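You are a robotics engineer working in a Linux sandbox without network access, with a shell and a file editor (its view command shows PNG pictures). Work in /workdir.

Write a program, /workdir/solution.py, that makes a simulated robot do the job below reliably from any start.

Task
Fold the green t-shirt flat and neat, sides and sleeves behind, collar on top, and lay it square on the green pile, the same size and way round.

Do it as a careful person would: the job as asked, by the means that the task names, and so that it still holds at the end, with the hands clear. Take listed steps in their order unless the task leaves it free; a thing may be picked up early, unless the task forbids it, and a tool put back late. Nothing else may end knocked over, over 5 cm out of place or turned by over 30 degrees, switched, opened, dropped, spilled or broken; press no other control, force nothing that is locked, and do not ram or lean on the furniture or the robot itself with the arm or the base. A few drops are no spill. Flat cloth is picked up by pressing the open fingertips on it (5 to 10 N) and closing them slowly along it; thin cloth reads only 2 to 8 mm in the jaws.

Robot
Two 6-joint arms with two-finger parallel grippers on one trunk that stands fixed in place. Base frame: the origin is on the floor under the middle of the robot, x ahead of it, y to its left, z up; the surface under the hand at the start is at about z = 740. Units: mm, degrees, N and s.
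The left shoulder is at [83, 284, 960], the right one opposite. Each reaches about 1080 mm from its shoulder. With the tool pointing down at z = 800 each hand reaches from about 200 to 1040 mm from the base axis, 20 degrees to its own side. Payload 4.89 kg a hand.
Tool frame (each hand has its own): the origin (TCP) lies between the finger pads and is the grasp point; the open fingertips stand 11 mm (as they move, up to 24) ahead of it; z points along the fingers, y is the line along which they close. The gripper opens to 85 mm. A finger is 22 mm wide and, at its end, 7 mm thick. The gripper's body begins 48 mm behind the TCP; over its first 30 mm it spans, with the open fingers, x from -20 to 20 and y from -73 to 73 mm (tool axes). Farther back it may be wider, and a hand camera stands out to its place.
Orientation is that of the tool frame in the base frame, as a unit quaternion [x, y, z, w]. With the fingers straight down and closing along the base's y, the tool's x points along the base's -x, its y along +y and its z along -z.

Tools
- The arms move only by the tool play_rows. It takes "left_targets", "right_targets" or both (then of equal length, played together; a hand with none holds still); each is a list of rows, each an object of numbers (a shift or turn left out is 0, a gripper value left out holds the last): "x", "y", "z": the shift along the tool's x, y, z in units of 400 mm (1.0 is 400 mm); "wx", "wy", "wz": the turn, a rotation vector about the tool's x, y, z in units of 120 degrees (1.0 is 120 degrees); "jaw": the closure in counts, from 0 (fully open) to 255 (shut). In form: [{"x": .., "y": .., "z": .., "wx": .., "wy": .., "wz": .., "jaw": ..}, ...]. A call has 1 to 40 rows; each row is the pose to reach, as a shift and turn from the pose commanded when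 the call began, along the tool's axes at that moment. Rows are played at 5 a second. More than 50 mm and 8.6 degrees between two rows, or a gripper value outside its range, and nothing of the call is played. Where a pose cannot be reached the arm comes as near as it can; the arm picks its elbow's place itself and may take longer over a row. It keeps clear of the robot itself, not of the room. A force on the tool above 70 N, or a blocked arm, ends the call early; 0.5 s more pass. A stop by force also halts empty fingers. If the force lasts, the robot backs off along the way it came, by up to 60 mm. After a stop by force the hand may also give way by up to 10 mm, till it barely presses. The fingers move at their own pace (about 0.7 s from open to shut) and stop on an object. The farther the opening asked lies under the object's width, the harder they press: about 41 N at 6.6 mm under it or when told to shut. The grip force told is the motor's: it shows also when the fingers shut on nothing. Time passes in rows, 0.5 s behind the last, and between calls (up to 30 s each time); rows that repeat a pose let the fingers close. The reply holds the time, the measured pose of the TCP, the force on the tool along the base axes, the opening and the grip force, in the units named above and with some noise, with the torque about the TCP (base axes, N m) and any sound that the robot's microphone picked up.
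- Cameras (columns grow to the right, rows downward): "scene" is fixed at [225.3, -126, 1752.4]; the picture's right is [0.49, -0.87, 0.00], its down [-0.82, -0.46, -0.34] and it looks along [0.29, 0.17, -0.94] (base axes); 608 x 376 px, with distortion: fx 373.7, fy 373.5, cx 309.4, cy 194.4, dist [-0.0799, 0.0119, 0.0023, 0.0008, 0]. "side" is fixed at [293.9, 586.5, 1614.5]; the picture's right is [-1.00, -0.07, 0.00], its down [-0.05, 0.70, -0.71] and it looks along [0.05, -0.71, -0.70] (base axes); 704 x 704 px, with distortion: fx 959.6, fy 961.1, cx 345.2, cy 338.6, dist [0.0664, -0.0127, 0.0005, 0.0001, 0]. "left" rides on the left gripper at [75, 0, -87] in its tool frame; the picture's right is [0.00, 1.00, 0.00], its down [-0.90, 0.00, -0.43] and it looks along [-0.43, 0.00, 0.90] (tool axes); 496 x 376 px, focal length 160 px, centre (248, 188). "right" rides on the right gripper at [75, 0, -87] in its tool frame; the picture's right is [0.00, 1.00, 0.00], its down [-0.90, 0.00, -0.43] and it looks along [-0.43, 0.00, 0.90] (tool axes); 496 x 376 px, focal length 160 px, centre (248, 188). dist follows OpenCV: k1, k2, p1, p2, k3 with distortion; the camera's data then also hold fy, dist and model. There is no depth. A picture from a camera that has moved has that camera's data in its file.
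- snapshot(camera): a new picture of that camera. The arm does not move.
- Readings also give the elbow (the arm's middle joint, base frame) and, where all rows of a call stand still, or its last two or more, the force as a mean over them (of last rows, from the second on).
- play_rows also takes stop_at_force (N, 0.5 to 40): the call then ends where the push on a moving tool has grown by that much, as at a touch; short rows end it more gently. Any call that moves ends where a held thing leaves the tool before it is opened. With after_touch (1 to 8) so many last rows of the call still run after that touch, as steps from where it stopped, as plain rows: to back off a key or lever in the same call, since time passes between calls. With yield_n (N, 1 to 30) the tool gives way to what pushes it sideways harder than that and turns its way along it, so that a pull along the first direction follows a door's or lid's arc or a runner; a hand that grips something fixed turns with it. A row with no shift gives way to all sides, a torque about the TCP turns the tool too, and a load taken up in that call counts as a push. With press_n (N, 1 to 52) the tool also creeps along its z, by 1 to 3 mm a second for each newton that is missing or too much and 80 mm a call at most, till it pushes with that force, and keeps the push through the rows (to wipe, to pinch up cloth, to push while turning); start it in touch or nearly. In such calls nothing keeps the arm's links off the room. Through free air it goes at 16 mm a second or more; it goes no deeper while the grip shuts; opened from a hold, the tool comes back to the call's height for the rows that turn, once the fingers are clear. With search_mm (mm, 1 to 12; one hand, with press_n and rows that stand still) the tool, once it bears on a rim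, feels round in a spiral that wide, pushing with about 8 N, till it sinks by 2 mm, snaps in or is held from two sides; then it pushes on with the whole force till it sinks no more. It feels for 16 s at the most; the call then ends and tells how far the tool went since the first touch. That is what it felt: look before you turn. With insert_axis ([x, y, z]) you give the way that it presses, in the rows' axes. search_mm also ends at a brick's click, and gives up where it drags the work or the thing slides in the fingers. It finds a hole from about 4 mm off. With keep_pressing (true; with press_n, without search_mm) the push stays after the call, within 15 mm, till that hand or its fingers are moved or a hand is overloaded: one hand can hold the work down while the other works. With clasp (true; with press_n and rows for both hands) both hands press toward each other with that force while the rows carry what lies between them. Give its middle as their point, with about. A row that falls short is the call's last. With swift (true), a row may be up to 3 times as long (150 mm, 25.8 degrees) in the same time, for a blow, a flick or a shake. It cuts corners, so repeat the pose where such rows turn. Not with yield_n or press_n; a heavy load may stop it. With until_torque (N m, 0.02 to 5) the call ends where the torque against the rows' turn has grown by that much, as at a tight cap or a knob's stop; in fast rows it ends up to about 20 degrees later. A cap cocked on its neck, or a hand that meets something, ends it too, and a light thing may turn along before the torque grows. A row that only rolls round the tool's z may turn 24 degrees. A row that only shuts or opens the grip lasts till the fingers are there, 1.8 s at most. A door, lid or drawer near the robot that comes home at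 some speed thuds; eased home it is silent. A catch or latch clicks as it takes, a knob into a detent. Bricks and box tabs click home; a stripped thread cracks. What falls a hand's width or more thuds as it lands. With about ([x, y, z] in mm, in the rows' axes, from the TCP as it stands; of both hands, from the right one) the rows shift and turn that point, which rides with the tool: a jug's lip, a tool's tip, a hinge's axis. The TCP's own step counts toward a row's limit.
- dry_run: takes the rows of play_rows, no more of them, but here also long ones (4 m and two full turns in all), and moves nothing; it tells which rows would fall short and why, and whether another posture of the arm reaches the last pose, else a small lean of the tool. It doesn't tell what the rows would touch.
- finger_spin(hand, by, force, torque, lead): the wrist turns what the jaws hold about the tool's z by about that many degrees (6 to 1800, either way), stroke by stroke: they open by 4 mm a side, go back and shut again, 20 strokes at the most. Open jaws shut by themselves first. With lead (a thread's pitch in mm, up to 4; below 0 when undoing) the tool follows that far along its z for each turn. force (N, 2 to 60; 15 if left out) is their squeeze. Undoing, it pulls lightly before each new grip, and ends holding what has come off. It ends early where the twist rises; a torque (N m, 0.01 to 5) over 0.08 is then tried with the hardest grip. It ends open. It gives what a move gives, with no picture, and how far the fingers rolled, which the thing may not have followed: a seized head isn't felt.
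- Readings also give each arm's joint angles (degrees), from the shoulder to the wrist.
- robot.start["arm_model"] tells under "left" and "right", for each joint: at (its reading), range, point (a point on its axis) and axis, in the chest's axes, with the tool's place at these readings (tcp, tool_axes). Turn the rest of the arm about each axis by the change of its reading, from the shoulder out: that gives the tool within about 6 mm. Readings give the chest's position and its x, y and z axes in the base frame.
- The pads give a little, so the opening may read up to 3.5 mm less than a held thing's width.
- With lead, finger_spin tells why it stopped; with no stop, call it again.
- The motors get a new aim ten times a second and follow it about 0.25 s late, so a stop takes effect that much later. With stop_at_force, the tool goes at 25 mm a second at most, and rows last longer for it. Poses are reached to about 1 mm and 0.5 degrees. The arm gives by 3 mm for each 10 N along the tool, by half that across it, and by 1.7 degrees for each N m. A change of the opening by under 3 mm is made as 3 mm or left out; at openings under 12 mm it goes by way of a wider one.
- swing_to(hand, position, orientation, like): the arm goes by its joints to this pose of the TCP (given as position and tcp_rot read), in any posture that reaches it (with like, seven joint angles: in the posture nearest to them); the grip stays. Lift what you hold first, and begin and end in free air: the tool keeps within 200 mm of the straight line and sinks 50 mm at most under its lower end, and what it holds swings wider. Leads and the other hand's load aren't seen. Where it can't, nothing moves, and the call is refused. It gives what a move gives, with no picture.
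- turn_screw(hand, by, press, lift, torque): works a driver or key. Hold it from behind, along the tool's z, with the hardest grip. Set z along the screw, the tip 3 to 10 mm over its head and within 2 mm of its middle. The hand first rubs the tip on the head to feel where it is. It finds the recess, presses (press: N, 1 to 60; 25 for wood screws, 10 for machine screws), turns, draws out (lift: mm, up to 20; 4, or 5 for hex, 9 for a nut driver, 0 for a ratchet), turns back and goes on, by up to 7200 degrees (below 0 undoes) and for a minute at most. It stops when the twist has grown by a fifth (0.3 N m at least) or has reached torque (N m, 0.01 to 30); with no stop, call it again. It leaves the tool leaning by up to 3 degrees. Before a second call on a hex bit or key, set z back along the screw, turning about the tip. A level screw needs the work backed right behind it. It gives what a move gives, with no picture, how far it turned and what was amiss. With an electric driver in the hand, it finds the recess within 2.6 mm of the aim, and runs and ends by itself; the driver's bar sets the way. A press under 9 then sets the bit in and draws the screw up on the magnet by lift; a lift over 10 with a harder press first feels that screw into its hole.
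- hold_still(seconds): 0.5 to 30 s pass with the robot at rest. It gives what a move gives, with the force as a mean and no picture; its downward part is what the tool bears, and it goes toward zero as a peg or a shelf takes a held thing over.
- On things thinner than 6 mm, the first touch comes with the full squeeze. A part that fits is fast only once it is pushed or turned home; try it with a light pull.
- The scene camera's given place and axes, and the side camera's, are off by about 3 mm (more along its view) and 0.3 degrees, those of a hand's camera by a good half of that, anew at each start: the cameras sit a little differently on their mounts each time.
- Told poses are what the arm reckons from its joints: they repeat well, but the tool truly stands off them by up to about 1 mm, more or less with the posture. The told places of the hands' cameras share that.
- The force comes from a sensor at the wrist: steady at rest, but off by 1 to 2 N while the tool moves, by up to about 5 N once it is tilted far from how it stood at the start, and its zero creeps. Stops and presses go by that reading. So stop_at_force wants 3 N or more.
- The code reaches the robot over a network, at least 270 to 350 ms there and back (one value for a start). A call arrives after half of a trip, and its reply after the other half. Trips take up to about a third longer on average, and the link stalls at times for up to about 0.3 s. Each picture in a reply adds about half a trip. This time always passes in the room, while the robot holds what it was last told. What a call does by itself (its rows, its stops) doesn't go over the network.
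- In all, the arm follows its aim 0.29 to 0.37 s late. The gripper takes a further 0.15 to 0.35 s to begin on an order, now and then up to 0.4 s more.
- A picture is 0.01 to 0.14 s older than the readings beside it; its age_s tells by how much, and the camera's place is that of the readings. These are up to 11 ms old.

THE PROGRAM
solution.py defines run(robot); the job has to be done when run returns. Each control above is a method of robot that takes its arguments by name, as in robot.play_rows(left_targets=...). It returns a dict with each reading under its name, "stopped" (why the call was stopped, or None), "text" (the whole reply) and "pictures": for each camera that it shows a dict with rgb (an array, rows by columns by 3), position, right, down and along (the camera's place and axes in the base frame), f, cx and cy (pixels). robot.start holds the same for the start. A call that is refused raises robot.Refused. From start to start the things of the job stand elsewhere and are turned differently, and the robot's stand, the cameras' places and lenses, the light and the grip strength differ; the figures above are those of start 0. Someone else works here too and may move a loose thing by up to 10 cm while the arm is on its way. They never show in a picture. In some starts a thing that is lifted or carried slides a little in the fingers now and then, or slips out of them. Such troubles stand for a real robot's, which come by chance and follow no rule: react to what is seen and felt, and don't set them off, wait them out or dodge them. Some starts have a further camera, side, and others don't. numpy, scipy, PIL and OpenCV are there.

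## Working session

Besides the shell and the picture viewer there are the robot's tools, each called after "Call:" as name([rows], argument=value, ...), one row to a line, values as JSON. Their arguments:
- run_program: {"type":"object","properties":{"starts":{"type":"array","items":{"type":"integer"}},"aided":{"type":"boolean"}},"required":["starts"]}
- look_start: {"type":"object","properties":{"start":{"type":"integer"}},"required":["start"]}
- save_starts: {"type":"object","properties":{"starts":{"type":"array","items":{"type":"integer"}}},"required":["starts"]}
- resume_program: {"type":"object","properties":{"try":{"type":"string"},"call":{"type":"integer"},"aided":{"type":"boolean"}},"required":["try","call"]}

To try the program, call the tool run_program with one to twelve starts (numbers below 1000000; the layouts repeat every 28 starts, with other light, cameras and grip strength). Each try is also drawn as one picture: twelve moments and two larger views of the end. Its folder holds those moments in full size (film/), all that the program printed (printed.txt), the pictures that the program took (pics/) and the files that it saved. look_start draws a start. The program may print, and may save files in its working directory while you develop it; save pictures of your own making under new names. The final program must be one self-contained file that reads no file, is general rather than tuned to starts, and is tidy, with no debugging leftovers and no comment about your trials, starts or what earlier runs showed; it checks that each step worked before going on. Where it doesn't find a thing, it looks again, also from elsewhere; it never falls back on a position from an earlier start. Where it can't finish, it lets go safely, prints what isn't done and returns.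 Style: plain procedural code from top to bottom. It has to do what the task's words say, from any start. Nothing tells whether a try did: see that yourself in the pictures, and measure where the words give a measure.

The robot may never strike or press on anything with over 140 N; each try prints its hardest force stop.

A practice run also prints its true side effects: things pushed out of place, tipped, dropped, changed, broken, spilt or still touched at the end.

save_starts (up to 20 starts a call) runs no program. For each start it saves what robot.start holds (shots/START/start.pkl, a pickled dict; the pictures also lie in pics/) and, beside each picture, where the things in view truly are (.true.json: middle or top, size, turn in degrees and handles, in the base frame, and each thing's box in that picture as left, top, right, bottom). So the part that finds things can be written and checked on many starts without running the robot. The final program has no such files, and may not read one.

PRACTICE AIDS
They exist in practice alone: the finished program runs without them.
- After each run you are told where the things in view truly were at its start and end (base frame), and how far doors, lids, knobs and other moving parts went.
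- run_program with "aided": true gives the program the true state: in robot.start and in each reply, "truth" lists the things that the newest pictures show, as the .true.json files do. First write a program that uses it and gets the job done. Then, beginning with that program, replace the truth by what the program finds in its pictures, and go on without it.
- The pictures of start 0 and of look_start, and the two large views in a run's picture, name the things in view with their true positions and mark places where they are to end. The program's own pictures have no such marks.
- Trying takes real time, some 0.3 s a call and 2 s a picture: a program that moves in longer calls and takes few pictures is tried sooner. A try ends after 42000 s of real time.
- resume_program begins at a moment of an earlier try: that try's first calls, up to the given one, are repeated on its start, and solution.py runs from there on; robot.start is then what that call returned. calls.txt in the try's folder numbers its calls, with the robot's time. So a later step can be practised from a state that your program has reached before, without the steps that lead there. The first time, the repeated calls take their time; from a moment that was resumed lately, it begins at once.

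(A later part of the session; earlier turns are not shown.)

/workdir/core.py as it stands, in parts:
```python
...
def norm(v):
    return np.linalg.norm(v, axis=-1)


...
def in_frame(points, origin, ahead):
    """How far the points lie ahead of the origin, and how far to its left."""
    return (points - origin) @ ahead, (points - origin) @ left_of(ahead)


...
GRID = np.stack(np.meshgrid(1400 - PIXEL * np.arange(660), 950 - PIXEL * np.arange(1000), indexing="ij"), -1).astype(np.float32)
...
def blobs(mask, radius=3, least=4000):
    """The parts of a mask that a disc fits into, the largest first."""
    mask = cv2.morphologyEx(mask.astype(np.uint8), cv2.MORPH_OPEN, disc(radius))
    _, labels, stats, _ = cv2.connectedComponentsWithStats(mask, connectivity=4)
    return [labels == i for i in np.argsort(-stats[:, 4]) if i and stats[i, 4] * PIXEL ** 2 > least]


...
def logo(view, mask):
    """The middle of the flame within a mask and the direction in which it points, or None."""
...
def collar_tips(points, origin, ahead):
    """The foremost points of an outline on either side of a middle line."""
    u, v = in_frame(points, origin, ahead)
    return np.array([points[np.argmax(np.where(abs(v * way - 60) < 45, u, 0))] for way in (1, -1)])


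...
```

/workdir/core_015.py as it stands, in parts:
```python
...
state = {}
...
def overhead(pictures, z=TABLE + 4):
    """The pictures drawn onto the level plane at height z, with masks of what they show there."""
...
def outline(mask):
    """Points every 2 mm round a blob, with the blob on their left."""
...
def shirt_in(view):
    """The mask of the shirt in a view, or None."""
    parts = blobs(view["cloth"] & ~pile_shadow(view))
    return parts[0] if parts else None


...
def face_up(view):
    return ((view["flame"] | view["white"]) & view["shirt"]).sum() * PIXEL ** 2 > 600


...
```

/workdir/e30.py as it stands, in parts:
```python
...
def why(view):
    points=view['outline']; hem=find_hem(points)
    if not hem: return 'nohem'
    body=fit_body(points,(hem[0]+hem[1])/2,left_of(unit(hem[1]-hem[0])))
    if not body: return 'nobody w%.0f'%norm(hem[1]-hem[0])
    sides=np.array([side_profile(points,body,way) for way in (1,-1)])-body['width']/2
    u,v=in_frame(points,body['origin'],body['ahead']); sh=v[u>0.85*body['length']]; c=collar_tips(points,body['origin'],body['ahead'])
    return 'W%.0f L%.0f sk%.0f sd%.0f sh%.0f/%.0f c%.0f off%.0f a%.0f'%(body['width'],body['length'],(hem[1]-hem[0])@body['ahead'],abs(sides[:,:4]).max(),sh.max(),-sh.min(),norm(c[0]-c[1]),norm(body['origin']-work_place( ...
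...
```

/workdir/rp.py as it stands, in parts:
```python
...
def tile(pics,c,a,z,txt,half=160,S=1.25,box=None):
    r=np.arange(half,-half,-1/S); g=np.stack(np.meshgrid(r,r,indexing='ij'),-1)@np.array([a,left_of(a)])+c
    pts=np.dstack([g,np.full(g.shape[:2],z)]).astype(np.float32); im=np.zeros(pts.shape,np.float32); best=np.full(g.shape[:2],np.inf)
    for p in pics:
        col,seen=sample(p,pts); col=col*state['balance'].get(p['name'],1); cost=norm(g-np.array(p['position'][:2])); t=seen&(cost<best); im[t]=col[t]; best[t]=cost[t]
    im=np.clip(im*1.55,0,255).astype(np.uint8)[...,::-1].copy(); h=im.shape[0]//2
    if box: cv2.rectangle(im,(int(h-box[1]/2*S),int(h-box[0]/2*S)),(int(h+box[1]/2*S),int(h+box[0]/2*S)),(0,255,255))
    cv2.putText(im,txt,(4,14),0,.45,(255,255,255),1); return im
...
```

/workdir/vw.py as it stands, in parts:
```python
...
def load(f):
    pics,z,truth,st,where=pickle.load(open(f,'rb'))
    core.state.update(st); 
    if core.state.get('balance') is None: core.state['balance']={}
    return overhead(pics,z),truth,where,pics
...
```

```bash
cd /workdir; grep -n -A7 "^def fold_side(" core_014.py core_015.py | grep "low"; grep -h "^CYCLE" runs/015*/log.txt | cut -c1-200 | sort | uniq -c; cat > e33.py <<'E'
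# outcome of each hem lay, in sequence
from rp import *
from e30 import why
import re,sys
def tag(pics):
    view=overhead(pics); m=shirt_in(view)
    if m is None: return 'none'
    view.update(shirt=m,outline=outline(m)); w=why(view)
    if w[0]!='W': return w.split()[0]
    W,L,sk,sd,a,b,c,off,ang=map(float,re.findall(r'-?\d+',w))
    bad=[n for n,x in dict(up=face_up(view),narrow=W<322,short=L<456,skew=abs(sk)>45,side=sd>24,near=a<154,far=b<154,c=c<80,off=off>75).items() if x]
    return '+'.join(bad or ['OK'])+'(%d)'%W
for f in sorted(sum([glob.glob(f'runs/{r}_start*/log.txt') for r in sys.argv[1:]],[])):
    d=f[:-8]; out=[]; laid=False; last=None
    for l in open(f):
        if l.startswith('#') and 'lay_by_hem/hang_and_lay/lay_down' in l: laid=True
        m=re.match(r'    view (v\d+) after call \d+ find_shirt',l)
        if m: last=m.group(1)
        if l.startswith('    steps'):
            if laid: pics,z,truth,st,w=pickle.load(open(f'{d}/{last}.pkl','rb')); state.update(st); out.append(tag(pics))
            else: out.append('.')
            laid=False
    print(d[5:],*out,flush=True)
E
python3 e33.py 015 > /tmp/a.txt & python3 e33.py 016 014; wait; cat /tmp/a.txt
```

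```text
core_014.py-994-    low, high = [origin + ahead * u + out * (crease(u) + 5 * way) for u in (0, LENGTH)]     # the upper flap draws tighter
core_014.py-995-    inward = -way * left_of(unit(high - low))
core_014.py-996-    fold(view, {hand: corners[hand] for hand in hands}, inward, {hand: (low - corners[hand]) @ inward for hand in hands}, 14)
core_015.py-1008-    low, high = origin + out * (crease(0) + VAR['low'] * way), origin + ahead * LENGTH + out * (crease(LENGTH) + 7 * way)  # the upper flap draws tighter
core_015.py-1009-    inward = -way * left_of(unit(high - low))
core_015.py-1010-    fold(view, {hand: corners[hand] for hand in hands}, inward, {hand: (low - corners[hand]) @ inward for hand in hands}, 14)
      3 CYCLE 1 {'steps': 11, 'redo': True, 'waist': 18, 'shoulder': 17, 'depth': 43, 'low': -3, 'aim': 0, 'second': {'once': True, 'low': -8}}
      3 CYCLE 1 {'steps': 11, 'redo': True, 'waist': 18, 'shoulder': 17, 'depth': 43, 'low': -3, 'aim': 2, 'second': {'once': True, 'low': -8}}
      2 CYCLE 1 {'steps': 11, 'redo': True, 'waist': 18, 'shoulder': 17, 'depth': 43, 'low': -8, 'aim': 0, 'second': {'once': True, 'low': -3}}
      3 CYCLE 1 {'steps': 11, 'redo': True, 'waist': 18, 'shoulder': 17, 'depth': 43, 'low': -8, 'aim': 2, 'second': {'once': True, 'low': -3}}
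      2 CYCLE 2 {'steps': 11, 'redo': True, 'waist': 18, 'shoulder': 17, 'depth': 43, 'low': -3, 'aim': 0, 'second': {'once': True, 'low': -3}, 'once': True}
      3 CYCLE 2 {'steps': 11, 'redo': True, 'waist': 18, 'shoulder': 17, 'depth': 43, 'low': -3, 'aim': 2, 'second': {'once': True, 'low': -3}, 'once': True}
      3 CYCLE 2 {'steps': 11, 'redo': True, 'waist': 18, 'shoulder': 17, 'depth': 43, 'low': -8, 'aim': 0, 'second': {'once': True, 'low': -8}, 'once': True}
      2 CYCLE 2 {'steps': 11, 'redo': True, 'waist': 18, 'shoulder': 17, 'depth': 43, 'low': -8, 'aim': 2, 'second': {'once': True, 'low': -8}, 'once': True}
014_start56 . . OK(326) . . . . . OK(337)
014_start57 . . OK(347) . . . . . . . .
014_start61 . . OK(346) . . . . . . . .
014_start63 . . far(328) OK(352) . . . . . . .
014_start64 . . near(324) OK(348) . . . . . . .
014_start67 . . near(348) OK(351) . . . . . . .
014_start68 . . near(339) OK(342) . . . . . . .
014_start69 . . OK(348) . . . . OK(348)
014_start70 . . OK(344) . . . . . . up+near(343) near(334)
014_start72 . . OK(342) . . . OK(344)
014_start76 . . far(348) OK(351) . . . . . . .
014_start79 . . OK(348) . . . . . far(339)
016_start123 . . . nobody nobody nobody nobody nobody .
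016_start127 . . . OK(338) OK(342) nobody OK(345)
016_start151 . . OK(349) OK(356) OK(358) OK(357)
016_start155 . . nobody nobody nobody OK(346)
016_start179 . . far(339) OK(352) OK(354) OK(352)
016_start183 . . near+far(341) nobody OK(346) OK(345)
016_start211 . . nobody . . . up(341) nobody nobody
016_start239 . . . OK(336) OK(334) OK(340) nobody c(348)
016_start267 . . OK(342) nobody nobody OK(346)
016_start295 . . narrow+near(321) . . nobody . . .
016_start323 . . near+far(333) far(342) nobody nobody nobody . up(334)
016_start351 . . near+far(353) near+far(351) nobody nobody OK(350)
015_start102 . . far(353) OK(356) . . . . nohem . nobody nobody
015_start107 . . OK(347) . . . . . OK(348)
015_start109 . . OK(344) . . . . nohem . OK(348)
015_start110 . . OK(348) . . . . up(340) OK(348)
015_start111 . . narrow+near(300) . up(338) OK(346) . . . . up(337) OK(346)
015_start85 . . OK(329) . . OK(342) short(351) short(348) . . up+near(336) OK(340)
015_start87 . . . . . . . . OK(338)
015_start88 . . OK(345) . . . . . far(343) OK(358)
015_start90 . . OK(336) . . OK(343)
015_start93 . . . OK(351) . . . . up(334) OK(343)
015_start97 . . OK(341) . . . up(345) OK(350)
015_start99 . . near(348) near(351) near(351) . up+near(337) near+c(340) near(343) . up+short+near(345) nobody
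```

```bash
cd /workdir; cat > e34.py <<'E'
# cache the finals with the true neck
from rp import *
import re
OUT=[]
END={400:((491,-264),(604,-304)),401:((454,-394),(567,-391)),402:((659,-424),(777,-381)),403:((652,-234),(774,-248)),404:((697,-287),(810,-305)),405:((774,-310),(887,-364)),406:((627,-236),(744,-200)),407:((487,-114),(606,-44)),408:((561,-279),(677,-224)),409:((400,-387),(501,-335)),410:((483,-259),(601,-240))}
def add(name,pics,truth):
    pile=state['pile']; c=pile['centre']; view=overhead(pics,pile['top']+12)
    part=min(blobs(view['cloth'],3,25000),key=lambda p:norm(GRID[p].mean(0)-c)); mark=logo(view,part)
    if mark: OUT.append((name,dict(pile),outline(part),mark,truth,tile(pics,c,pile['ahead'],pile['top']+14,'',half=150,S=1)))
for f in sorted(glob.glob('runs/01[3456]_start*/log.txt')):
    d=f[:-8]
    for v in re.findall(r'view (v\d+) after call \d+ inspect',open(f).read()):
        pics,z,truth,st,w=pickle.load(open(f'{d}/{v}.pkl','rb')); state.update(st); t=[x for x in truth if x['name']=='green t-shirt'][0]
        add(d[5:]+v,pics,(t['centre'][:2],t['neck'][:2]))
for k in range(400,412):
    rec,st=pickle.load(open(f'/tmp/rp_017_start{k}.pkl','rb')); state.update(st); I=[i for i,r in enumerate(rec) if r[0].startswith('PILE')]
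    for i in I: add(f'017_start{k}.{i}',rec[i][1][1:],END.get(k) if i==I[-1] else None)
pickle.dump(OUT,open('finals.pkl','wb'))
E
python3 e34.py; cat > e35.py <<'E'
from core import *
import pickle
F=pickle.load(open('finals.pkl','rb')); R=[]
def peaks(points,pile,mark,half=53,side=16):
    u,v=in_frame(points,pile['centre'],pile['ahead']); g=np.arange(-140,141,2.)
    p=np.array([u[abs(v-x)<2.5].max(initial=0) for x in g])
    k=side//2; bump=np.minimum(p-np.roll(p,k),12)+np.minimum(p-np.roll(p,-k),12); bump=np.where(p>80,bump,-30)
    best=max(((bump[i]+bump[j]+0.3*(p[i]+p[j])-0.15*abs(g[j]-g[i]-2*half),(g[i]+g[j])/2,g[j]-g[i]) for i in range(len(g)) for j in range(i+40,min(i+66,len(g)))))
    return best[1:]
for name,pile,points,mark,truth,im in F:
    f=lambda q:in_frame(np.array(q,float),pile['centre'],pile['ahead'])[1]
    v=f(points); old=f(collar_tips(points,*mark).mean(0)); old2=f(collar_tips(points,mark[0],pile['ahead']).mean(0)); new,w=peaks(points,pile,mark); mid=(v.min()+v.max())/2
    if truth: R.append([f(truth[1]),f(truth[1])-f(truth[0]),old,old2,new,mid,f(mark[0])])
    if not truth or max(abs(x-f(truth[1])) for x in (old,old2,new))>8: print('%-18s'%name,'true',truth and round(f(truth[1])),'old %.0f old2 %.0f new %.0f w %.0f flame %.0f'%(old,old2,new,w,f(mark[0])))
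R=np.array(R); np.set_printoptions(precision=2,suppress=True); print(len(R),(R[:,2:5]-R[:,:1]).mean(0),(R[:,2:5]-R[:,:1]).std(0))
for c in (2,3,4):
  for cols in ([c],[c,5],[c,5,6]):
    A=np.c_[R[:,cols],np.ones(len(R))]; w=np.linalg.lstsq(A,R[:,1],rcond=None)[0]; print(cols,w,(A@w-R[:,1]).std().round(1))
E
python3 e35.py
```

```text
013_start38v22     true 26 old 9 old2 9 new 24 w 96 flame 6
013_start40v22     true -16 old -18 old2 -1 new -20 w 108 flame -4
013_start46v22     true -20 old -49 old2 -4 new 19 w 118 flame -10
013_start49v19     true -8 old -23 old2 3 new 1 w 86 flame 9
013_start53v19     true -5 old -14 old2 -14 new 3 w 122 flame -5
013_start55v19     true -41 old -54 old2 -2 new 57 w 94 flame -2
014_start69v43     true 5 old 0 old2 1 new -3 w 106 flame -3
015_start85v54     true 42 old 30 old2 -11 new -19 w 90 flame 25
015_start87v45     true -18 old -19 old2 -5 new -7 w 130 flame -6
015_start90v19     true -5 old -7 old2 -7 new -23 w 130 flame -7
015_start93v22     true 8 old -10 old2 8 new 10 w 108 flame 14
015_start97v19     true -28 old -29 old2 -4 new -27 w 110 flame -19
017_start401.6     true None old -23 old2 3 new 4 w 108 flame -4
017_start405.6     true None old -40 old2 -10 new -37 w 106 flame -16
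017_start405.17    true None old 35 old2 6 new 36 w 112 flame 19
017_start406.7     true None old 45 old2 11 new 45 w 106 flame 15
017_start407.7     true None old 60 old2 33 new 34 w 112 flame 24
017_start407.30    true 48 old 49 old2 23 new 49 w 106 flame 34
017_start408.6     true None old 34 old2 34 new 33 w 110 flame 15
017_start409.5     true None old -24 old2 -6 new -25 w 106 flame -21
017_start411.7     true None old 38 old2 37 new 41 w 110 flame 21
017_start411.16    true None old 36 old2 36 new 40 w 104 flame 26
017_start411.26    true None old 34 old2 34 new 36 w 100 flame 31
65 [-2.74 -0.41  0.54] [ 5.45 10.37 15.78]
[2] [ 0.74 -0.33] 5.5
[2, 5] [ 0.8  -0.31  0.37] 5.3
[2, 5, 6] [ 0.71 -0.34  0.21 -0.01] 5.0
[3] [ 0.81 -2.1 ] 9.5
[3, 5] [ 0.73  0.33 -2.68] 9.4
[3, 5, 6] [ 0.49  0.18  0.49 -2.87] 8.4
[4] [ 0.53 -2.43] 12.1
[4, 5] [ 0.4   0.81 -3.77] 11.3
[4, 5, 6] [ 0.16  0.43  0.7  -3.59] 9.5
```

```bash
cd /workdir && ls && wc -l core.py && diff core.py solution.py && echo same && cat ed.py
```

```text
__pycache__
build.sh
c1.py
c2.py
c3.py
c4.py
calib.py
core.py
core_007.py
core_008.py
core_010.py
core_011.py
core_012.py
core_013.py
core_014.py
core_015.py
core_016.py
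core_017.py
crop.py
dev.py
e1.py
e10.py
e11.py
e12.py
e13.py
e14.py
e15.py
e16.py
e17.py
e18.py
e19.pkl
e19.py
e2.py
e20.py
e21.py
e22.py
e23.py
e24.py
e25.py
e26.py
e27.py
e28.py
e29.py
e3.py
e30.py
e31.pkl
e31.py
e32.py
e33.py
e34.py
e35.py
e4.py
e5.py
e6.py
e7.py
e8.py
e9.py
ed.py
edit12.py
edit15.py
edit17.py
edit17b.py
fin.py
finals.pkl
folds.pkl
geo.py
h1.py
hm.py
lay.py
lays.pkl
lg.py
lib.py
mk.py
mock.py
mont.py
ms.sh
outl.pkl
p1.py
p16.py
p17.py
pics
rp.py
runs
rv.py
shots
solution.py
spread.pkl
start0
summ.py
t1.py
t10.py
t17.py
t2.py
t3.py
t4.py
t5.py
t6.py
t7.py
t8.py
t9.py
tables.json
variants.py
vw.py
1173 core.py
same
class Ed:
    def __init__(me,f='core.py'): me.f=f; me.s=open(f).read()
    def rep(me,a,b):
        assert me.s.count(a)==1,(me.s.count(a),a); me.s=me.s.replace(a,b)
    def cut(me,a,b,new):
        i=me.s.index(a); j=me.s.index(b,i) if b else len(me.s); me.s=me.s[:i]+new+me.s[j:]
    def save(me): open(me.f,'w').write(me.s)
```

```bash
cd /workdir && sed -n 1,420p core.py
```

```text
"""Spread a crumpled t-shirt, fold it, and lay it square on the pile of folded ones.

Lengths are in mm and angles in degrees, in the robot's base frame.
"""
import itertools

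import cv2
import numpy as np
from scipy.ndimage import binary_fill_holes, gaussian_filter1d, label
from scipy.spatial.transform import Rotation, Slerp

HANDS = ("left", "right")
SIDE = {"left": 1, "right": -1}
TABLE = 740.0                      # height of the table's top
TIP = 24.0                         # the shut fingertips stand this far ahead of the TCP
HEM, LENGTH = 350.0, 475.0         # rough width and length of the spread shirt
STATIONS = np.arange(45, 400, 50)  # distances from the hem at which the shirt's sides are checked
STEPS = 22                         # the most steps that are spent on spreading and folding
WOOD = np.array([155.0, 128.0, 92.0])  # the table's colour, to which each camera is balanced
UP = np.array([0.0, 0.0, 1.0])
DOWN = Rotation.from_quat([0, 1, 0, 0])

state = {}


# ---------------------------------------------------------------- geometry

def xy(x, y):
    return np.array([x, y], float)


def at(point, z):
    return np.array([point[0], point[1], z], float)


def norm(v):
    return np.linalg.norm(v, axis=-1)


def unit(v):
    return v / np.maximum(norm(v), 1e-9)[..., None]


def wrap(angle):
    return (angle + 180) % 360 - 180


def bearing(v):
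    return np.degrees(np.arctan2(v[..., 1], v[..., 0]))


def toward(angle):
    return xy(np.cos(np.radians(angle)), np.sin(np.radians(angle)))


def left_of(v):
    return xy(-v[1], v[0])


def in_frame(points, origin, ahead):
    """How far the points lie ahead of the origin, and how far to its left."""
    return (points - origin) @ ahead, (points - origin) @ left_of(ahead)


# ---------------------------------------------------------------- a model of the arms

# Each link is a row of six beads: post, upper arm, elbow, forearm, two wrist links, gripper, knuckles, fingers, camera.
RADII = np.repeat([68, 76, 66, 46, 44, 44, 44, 24, 18, 24], 6)
# The robot keeps a hand farther from the other arm's thick links than from the rest of it.
SHY = np.outer(np.arange(60) < 18, np.arange(60) >= 36)
SPACING = (RADII[:, None] + RADII + 20 * (SHY | SHY.T)).astype(np.float32)
# Ways to hold the tool, as (turn, direction of lean, lean). In the level ones both fingertips touch the table.
FREE = np.array([(turn, way, lean) for turn in (0, -30, 30, -60, 60) for lean in (0, 7, 14, 22, 30, 40, 50, 62, 76, 90)
                 for way in (range(-180, 180, 45) if lean else [0])], float)
LEVEL = np.array([(turn, 0, lean) for turn in range(-75, 76, 15) for lean in range(-52, 53, 4)], float)


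def heading(hand, p):
    """The direction of the arm's plane when its wrist is over p."""
    dx, dy = p[..., 0] - 60, p[..., 1] - 420 * SIDE[hand]
    return np.degrees(np.arctan2(dy, dx) + SIDE[hand] * np.arcsin(134 / np.maximum(np.hypot(dx, dy), 140)))


def arm(hand, p, rot):
    """For tool poses: beads along the links, the room left to limits and furniture, and the last joint's angle."""
    p = np.atleast_2d(p)
    x, y, z = rot.as_matrix().reshape(-1, 3, 3).transpose(2, 0, 1)
    wrist2 = p - 242 * z
    a = np.radians(heading(hand, wrist2))
    out = np.stack([np.cos(a), np.sin(a), 0 * a], -1)
    across = np.cross(UP, out)
    inward = -SIDE[hand] * across
    link = unit(np.cross(z, across))
    wrist1 = wrist2 - 100 * link
    base = np.array([60, 420 * SIDE[hand], 960]) + 0 * p
    radius, rise = ((wrist1 - base) * out).sum(1), wrist1[:, 2] - 960
    reach = np.hypot(radius, rise)
    c = np.clip(reach, 60, 816)
    a = np.arctan2(rise, radius) + np.arccos(np.clip((425 ** 2 + c * c - 392 ** 2) / (850 * c), -1, 1))
    elbow = base + 425 * (np.cos(a)[:, None] * out + np.sin(a)[:, None] * UP)
    fore = base + radius[:, None] * out + rise[:, None] * UP
    links = [(base - 170 * UP, base + 20 * UP), (base + 138 * inward, elbow + 138 * inward),
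             (elbow + 150 * inward, elbow), (elbow, fore), (fore - 15 * inward, wrist1), (wrist1 - 20 * link, wrist2),
             (wrist2 - 20 * z, p - 75 * z), (p - 55 * z - 45 * y, p - 55 * z + 45 * y), (p - 55 * z, p + 15 * z),
             (p - 100 * z, p - 90 * z + 78 * x)]
    beads = np.stack([s + (e - s) * t for s, e in links for t in np.linspace(0, 1, 6)], 1)
    roll = np.degrees(np.arctan2((x * np.cross(z, link)).sum(1), -(x * link).sum(1)))
    itself = (norm(beads[:, 24:, None] - beads[:, None, :12]) - RADII[24:, None] - RADII[:12]).min((1, 2))
    trunk = (np.maximum(beads[:, 24:, 0] - 175, beads[:, 24:, 2] - 805) - RADII[24:]).min(1)
    wall = (state["table"]["far"] - beads[..., 0] - RADII).min(1)
    height = beads[..., 2] - RADII - TABLE
    room = np.min([798 - reach, radius - 170, (168 - abs(roll)) * 3, itself - 10, trunk - 15, wall - 20,
                   height[:, 12:42].min(1) - 15, height[:, -1] - 8, (norm(np.cross(z, across)) - 0.35) * 200], 0)
    return beads, room, roll


def roll_of(hand, pose):
    return arm(hand, *pose)[2][0]


def gap(left, right):
    """The least distance between the two arms, from their beads."""
    a, b = left.astype(np.float32), right.astype(np.float32)
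    square = (a * a).sum(-1)[..., :, None] + (b * b).sum(-1)[..., None, :] - 2 * a @ np.swapaxes(b, -1, -2)
    return (np.sqrt(np.maximum(square, 0)) - SPACING).min((-1, -2))


def stances(hand, tip, yaw, level=False):
    """Tool poses with the fingertips at tip that close along about yaw + 90, and what each of them costs."""
    plane = heading(hand, tip)
    turn, way, lean = (LEVEL if level else FREE).T
    yaw = plane + np.clip(yaw - plane, -165, 165) + turn
    way = yaw if level else plane + way
    rot = Rotation.from_euler("ZYZ", np.c_[way, -lean, yaw - way], degrees=True) * DOWN
    z = rot.apply(UP)
    p = tip - TIP * z + np.outer(11 * norm(z[:, :2]), UP)
    beads, room, _ = arm(hand, p, rot)
    cost = abs(turn) / 12 + abs(lean) / 8 + np.maximum(-room, 0) + 100 * (abs(yaw - plane) > 166)
    best = np.argsort(cost + 4 * level)[:180]
    return dict(p=p[best], rot=rot[best], z=z[best], beads=beads[best], turn=turn[best],
                cost=cost[best] * (3 if level else 1))


def cheapest_path(steps, other):
    """One stance for each step, changing smoothly and clear of the other arm's beads. Returns their numbers and the cost."""
    total, trail = 0, []
    for i, step in enumerate(steps):
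        if i:
            last = steps[i - 1]
            both = total + 16 * (1 - step["z"] @ last["z"].T) + abs(step["turn"][:, None] - last["turn"]) / 20
            trail.append(both.argmin(1))
            total = both.min(1)
        total = total + step["cost"] + (np.maximum(32 - gap(step["beads"], other[i]), 0) / 2 if other else 0)
    picks = [total.argmin()]
    for back in trail[::-1]:
        picks.append(back[picks[-1]])
    return picks[::-1], total.min()


def plan(ways, holding=()):
    """Tool poses for ways of (fingertip point, closing direction). A way begins with a pinch unless the hand is holding.

    Returns for each hand the poses that lead to each point of its way, and the least room that the arms have there.
    There are no poses where the arms would meet.
    """
    lengths = np.max([norm(np.diff([w[0] for w in way], axis=0)) for way in ways.values()], 0)
    counts = np.r_[1, np.maximum(np.ceil(lengths / 90), 1)].astype(int)
    times = np.cumsum(np.repeat(1 / counts, counts)) - 1
    choices = []
    for hand, way in ways.items():
        dense = np.stack([np.interp(times, range(len(way)), c) for c in np.array([[*p, a - 90] for p, a in way]).T], -1)
        points, yaws = dense[:, :3], dense[:, 3]
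        rolls = yaws - heading(hand, points)
        halves = sorted(range(-5, 6), key=lambda k: abs(rolls + 180 * k).max())[:2]
        if hand in holding:
            halves = [round((roll_of(hand, state["pose"][hand]) - rolls[0]) / 180)]
        choices.append([])
        for k in halves:
            first = stances(hand, points[0], yaws[0] + 180 * k, hand not in holding)
            turn = 0 if hand in holding else first["turn"][0]
            twist = abs(rolls + 180 * k + turn)
            if not choices[-1] or twist.max() < 195:
                steps = [stances(hand, p, a + 180 * k + turn) for p, a in zip(points[1:], yaws[1:])]
                strain = np.maximum(twist - 165, 0).sum() / 8 + twist.mean() / 100
                choices[-1].append(([dict(first, turn=first["turn"] - turn)] + steps, strain))
    best = None
    for combination in itertools.product(*choices):
        steps, picks, costs, other = {hand: c[0] for hand, c in zip(ways, combination)}, {}, {}, None
        for hand in list(ways) * len(ways):
            picks[hand], costs[hand] = cheapest_path(steps[hand], other)
            other = [step["beads"][i] for step, i in zip(steps[hand], picks[hand])]
        total = sum(costs.values()) + sum(c[1] for c in combination)
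        if best is None or total < best[0]:
            best = total, {hand: [(step["p"][i], step["rot"][i]) for step, i in zip(steps[hand], picks[hand])] for hand in ways}
    poses = {hand: [raised(hand, pose, 0) for pose in way] for hand, way in best[1].items()}
    between = clearance(poses)[1]
    if between < -10:
        return None, -np.inf
    legs = {hand: [way[end - count:end] for count, end in zip(counts, np.cumsum(counts))] for hand, way in poses.items()}
    return legs, min(clearance(best[1])[0], between)


def clearance(ways):
    """The least room that the arms have along their poses: to their limits, and to each other. Below 0 they get stuck."""
    arms = [arm(hand, np.array([q[0] for q in way]), Rotation.concatenate([q[1] for q in way])) for hand, way in ways.items()]
    return min(a[1].min() for a in arms) + 18, gap(arms[0][0], arms[1][0]).min() - 8 if len(arms) == 2 else np.inf


def raised(hand, pose, rise):
    """The pose that much higher, and as much nearer to the shoulder as the arm then needs."""
    back = at(-toward(heading(hand, pose[0])), 0)
    places = pose[0] + rise * UP + np.outer(np.arange(0, 0.8 * rise + 60, 6), back)
    room = arm(hand, places, Rotation.concatenate([pose[1]] * len(places)))[1]
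    return places[np.argmax(np.minimum(room, -8) - np.arange(len(places)))], pose[1]


def rest_pose(hand):
    return np.array([470.0, 470.0 * SIDE[hand], 1080.0]), DOWN


def viewpoint(hand, point, height, yaw):
    """A tool pose from which the hand's camera looks down on the point from that height."""
    place, ray = state["camera"][hand]
    plane = heading(hand, point)
    turn, way, lean = FREE.T
    rot = Rotation.from_euler("ZYZ", np.c_[plane + way, -lean, yaw + turn - plane - way], degrees=True) * DOWN
    rot = rot * Rotation.align_vectors([UP], [ray])[0]
    p = point - rot.apply(place + height * ray)
    i = np.argmin(abs(turn) / 30 + lean / 8 + np.maximum(-arm(hand, p, rot)[1], 0))
    return p[i], rot[i]


# ---------------------------------------------------------------- moving

def measured(hand):
    reading = state["reading"]
    return np.array(reading[hand + "_position"], float), Rotation.from_quat(reading[hand + "_tcp_rot"])


def fingertips(hand):
    p, rot = state["pose"][hand]
    return p + TIP * rot.apply(UP)


def holds(hand):
    return 0.8 < state["reading"][hand + "_opening"] < 22


def shifted(pose, shift):
    return pose[0] + shift, pose[1]


def play(tracks, openings=None, **options):
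    """Play a pose a row for each hand. Returns whether the rows ran to their end."""
    def row(origin, pose, opening):
        shift = origin[1].inv().apply(pose[0] - origin[0]) / 400
        turn = (origin[1].inv() * pose[1]).as_rotvec(degrees=True) / 120
        values = dict(zip(("x", "y", "z", "wx", "wy", "wz"), map(float, [*shift, *turn])))
        if opening is not None:
            values["jaw"] = float(np.interp(opening, [0, 14, 29.5, 49.2, 72.4, 85], [255, 200, 160, 107, 40, 0]))
        return values

    count = max(map(len, tracks.values()))
    openings = np.broadcast_to(openings, count)
    for start in range(0, count, 40):
        part = slice(start, start + 40)
        rows = {hand + "_targets": [row(state["pose"][hand], *step) for step in zip(track[part], openings[part])]
                for hand, track in tracks.items()}
        try:
            state["reading"] = state["robot"].play_rows(**rows, **options)
        except state["robot"].Refused:
            return False
        arrived = not state["reading"]["stopped"]
        for hand, track in tracks.items():
            (p, rot), (aim, aimed) = measured(hand), track[part][-1]
            force = np.array(state["reading"][hand + "_ft_force"])
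            loaded = norm(force) > 4
            off = np.degrees((rot.inv() * aimed).magnitude())
            state["pose"][hand] = p - 0.3 * force * loaded, rot if off > (3 if loaded else 0.7) else aimed
            arrived = arrived and (norm(p - aim) < 12 or "press_n" in options)
        if not arrived:
            return False
    return True


def unwound(hand, start, end):
    """Poses from start to end such that the last joint does not pass its stop."""
    a, b = roll_of(hand, start), roll_of(hand, end)
    def spin(angle):
        return Rotation.from_euler("z", angle, degrees=True)
    lean = Slerp([0, 1], Rotation.concatenate([start[1] * spin(a), end[1] * spin(b)]))
    steps = np.linspace(0, 1, int(abs(b - a) // 50) + 2)[1:]
    return [(start[0] + (end[0] - start[0]) * t, lean(t) * spin(-a - (b - a) * t)) for t in steps]


def paced(ways, step):
    """Rows of at most that length through the poses of each hand, which the hands pass together."""
    keys = {}
    for hand, way in ways.items():
        times, poses = [0.0], [state["pose"][hand]]
        for i, pose in enumerate(way):
            more = unwound(hand, poses[-1], pose)
            poses += more
            times += list(i + np.arange(1, len(more) + 1) / len(more))
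        keys[hand] = times, np.array([q[0] for q in poses]), Slerp(times, Rotation.concatenate([q[1] for q in poses]))

    def sample(hand, t):
        times, points, turns = keys[hand]
        return np.stack([np.interp(t, times, c) for c in points.T], -1), turns(t)

    times = np.unique(np.round(np.concatenate([k[0] for k in keys.values()]), 9))
    rows = np.full(len(times) - 1, 1e-3)
    for hand in ways:
        p, rot = sample(hand, times)
        turned = np.degrees((rot[:-1].inv() * rot[1:]).magnitude())
        rows = np.max([rows, norm(np.diff(p, axis=0)) / step, turned / (8.2 * max(step / 48, 1))], 0)
    rows = np.r_[0, np.cumsum(rows)]
    for count in itertools.count(1):
        ramp = np.arange(1, count + 1)
        speed = np.minimum(1, np.minimum(ramp, ramp[::-1]) / 2.5)
        if speed.sum() >= rows[-1]:
            break
    times = np.interp(np.cumsum(speed) / speed.sum() * rows[-1], rows, times)
    return {hand: list(zip(*sample(hand, times))) for hand in ways}


def move(ways, step=48, opening=None, **options):
    tracks = paced(ways, step)
    if step > 50:
        tracks = {hand: track + track[-1:] for hand, track in tracks.items()}
        options["swift"] = True
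    return play(tracks, opening, **options)


def travel(goals, opening=None):
    """Bring empty hands to poses, high over the cloth, and one after the other where they would meet."""
    def high(hand, pose):
        return raised(hand, pose, max(0, TABLE + 170 - pose[0][2]))

    over, rest = {hand: high(hand, goals[hand]) for hand in goals}, {hand: rest_pose(hand) for hand in goals}
    for attempt in range(3):
        least = min(-10, clearance({hand: [state["pose"][hand]] for hand in HANDS})[1] - 5)
        stay = {hand: high(hand, state["pose"][hand]) for hand in goals}
        routes = [[]] + [[wait | {lead: over[lead]}] for wait in (stay, rest) for lead in goals] if attempt == 0 else []
        routes += [[rest]] + [[stay | {first: rest[first]}, rest, rest | {lead: over[lead]}] for first in goals for lead in goals]
        best = None
        for route in routes:
            ways = {hand: [poses[hand] for poses in [stay, *route, over, goals]] for hand in goals}
            tracks = {hand: [state["pose"][hand]] for hand in HANDS} | paced(ways, 60)
            room, between = clearance({hand: track[2:] or track[-1:] for hand, track in tracks.items()})
            score = min(room, between, 12)
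            if between > least and (best is None or score > best[0] + 3):
                best = score, ways
            if score == 12:
                break
        if best and move(best[1], 80 if attempt == 0 else 40, opening):
            return True
    return False


def let_go(hands=HANDS):
    play({hand: [state["pose"][hand]] for hand in hands}, 30)


def set_down():
    """Let go of what the hands still hold. What they hold high up is first lowered onto the table, away from the pile."""
    close = norm(fingertips("left") - fingertips("right")) < 450
    hands = [hand for hand in HANDS if holds(hand) or close]
    if any(holds(hand) and fingertips(hand)[2] > TABLE + 120 for hand in hands):
        tips = np.array([fingertips(hand) for hand in hands])
        aside = at(work_place() + xy(-50, 170) - tips[:, :2].mean(0), 0)
        for shift in (aside, min(0, TABLE + 110 - tips[:, 2].min()) * UP):
            move({hand: [raised(hand, shifted(state["pose"][hand], shift), 0)] for hand in hands})
    let_go()


def bite():
    """How much deeper than 14 mm a pinch takes the cloth: more after a miss."""
    return 7 + 7 * min(state["misses"], 2)


def pinch(poses, view=None, inward=None, opening=45, force=7):
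    """Press the open fingertips on the cloth and shut them, at the first pose of each hand.

    Given the way into the cloth, only the outer fingers move: they push its edge against the inner ones.
    Where the cloth no longer seems to lie as in the view, this is put off once, for a new look.
    """
    starts, sweeps = {}, {}
    for hand, way in poses.items():
        across = way[0][0][1].apply([0, 1, 0])
        sweeps[hand] = across * (0 if inward is None else np.sign(across[:2] @ inward) * (opening / 2 - 1.5))
        starts[hand] = shifted(way[0][0], -sweeps[hand])
    if not travel({hand: raised(hand, starts[hand], 55) for hand in poses}, opening):
        return False
    state["doubt"] = view is not None and not state["doubt"] and not still_there(view, next(iter(poses)))
    if state["doubt"]:
        return False
    move({hand: [starts[hand]] for hand in poses}, 25, stop_at_force=20)
    if inward is None:
        play({hand: [state["pose"][hand]] for hand in poses}, 0, press_n=force)
    else:
        shut = np.array([0.25, 0.5, 0.75, 1, 1, 1, 1])
        play({hand: [shifted(state["pose"][hand], sweeps[hand] * t) for t in np.r_[0, shut[:-1]]] for hand in poses},
             opening * (1 - shut), press_n=force)
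    held = all(map(holds, poses))
    state["misses"] = 0 if held else state["misses"] + 1
    if not held:
        let_go(poses)
    return held


def carry(poses, start=1, end=None, step=48):
    """Move hands that hold cloth through their poses. Returns whether they got there and still hold it."""
    ways = {hand: sum(way[start:end], []) for hand, way in poses.items()}
    for pace in (step, 20):
        if move(ways, pace):
            break
        off = sum(norm([q[0] for q in way] - state["pose"][hand][0]) for hand, way in ways.items())
        ways = {hand: way[min(np.argmin(off) + 1, len(way) - 1):] for hand, way in ways.items()}
    return all(holds(hand) and norm(state["pose"][hand][0] - way[-1][0]) < 45 for hand, way in ways.items())
```

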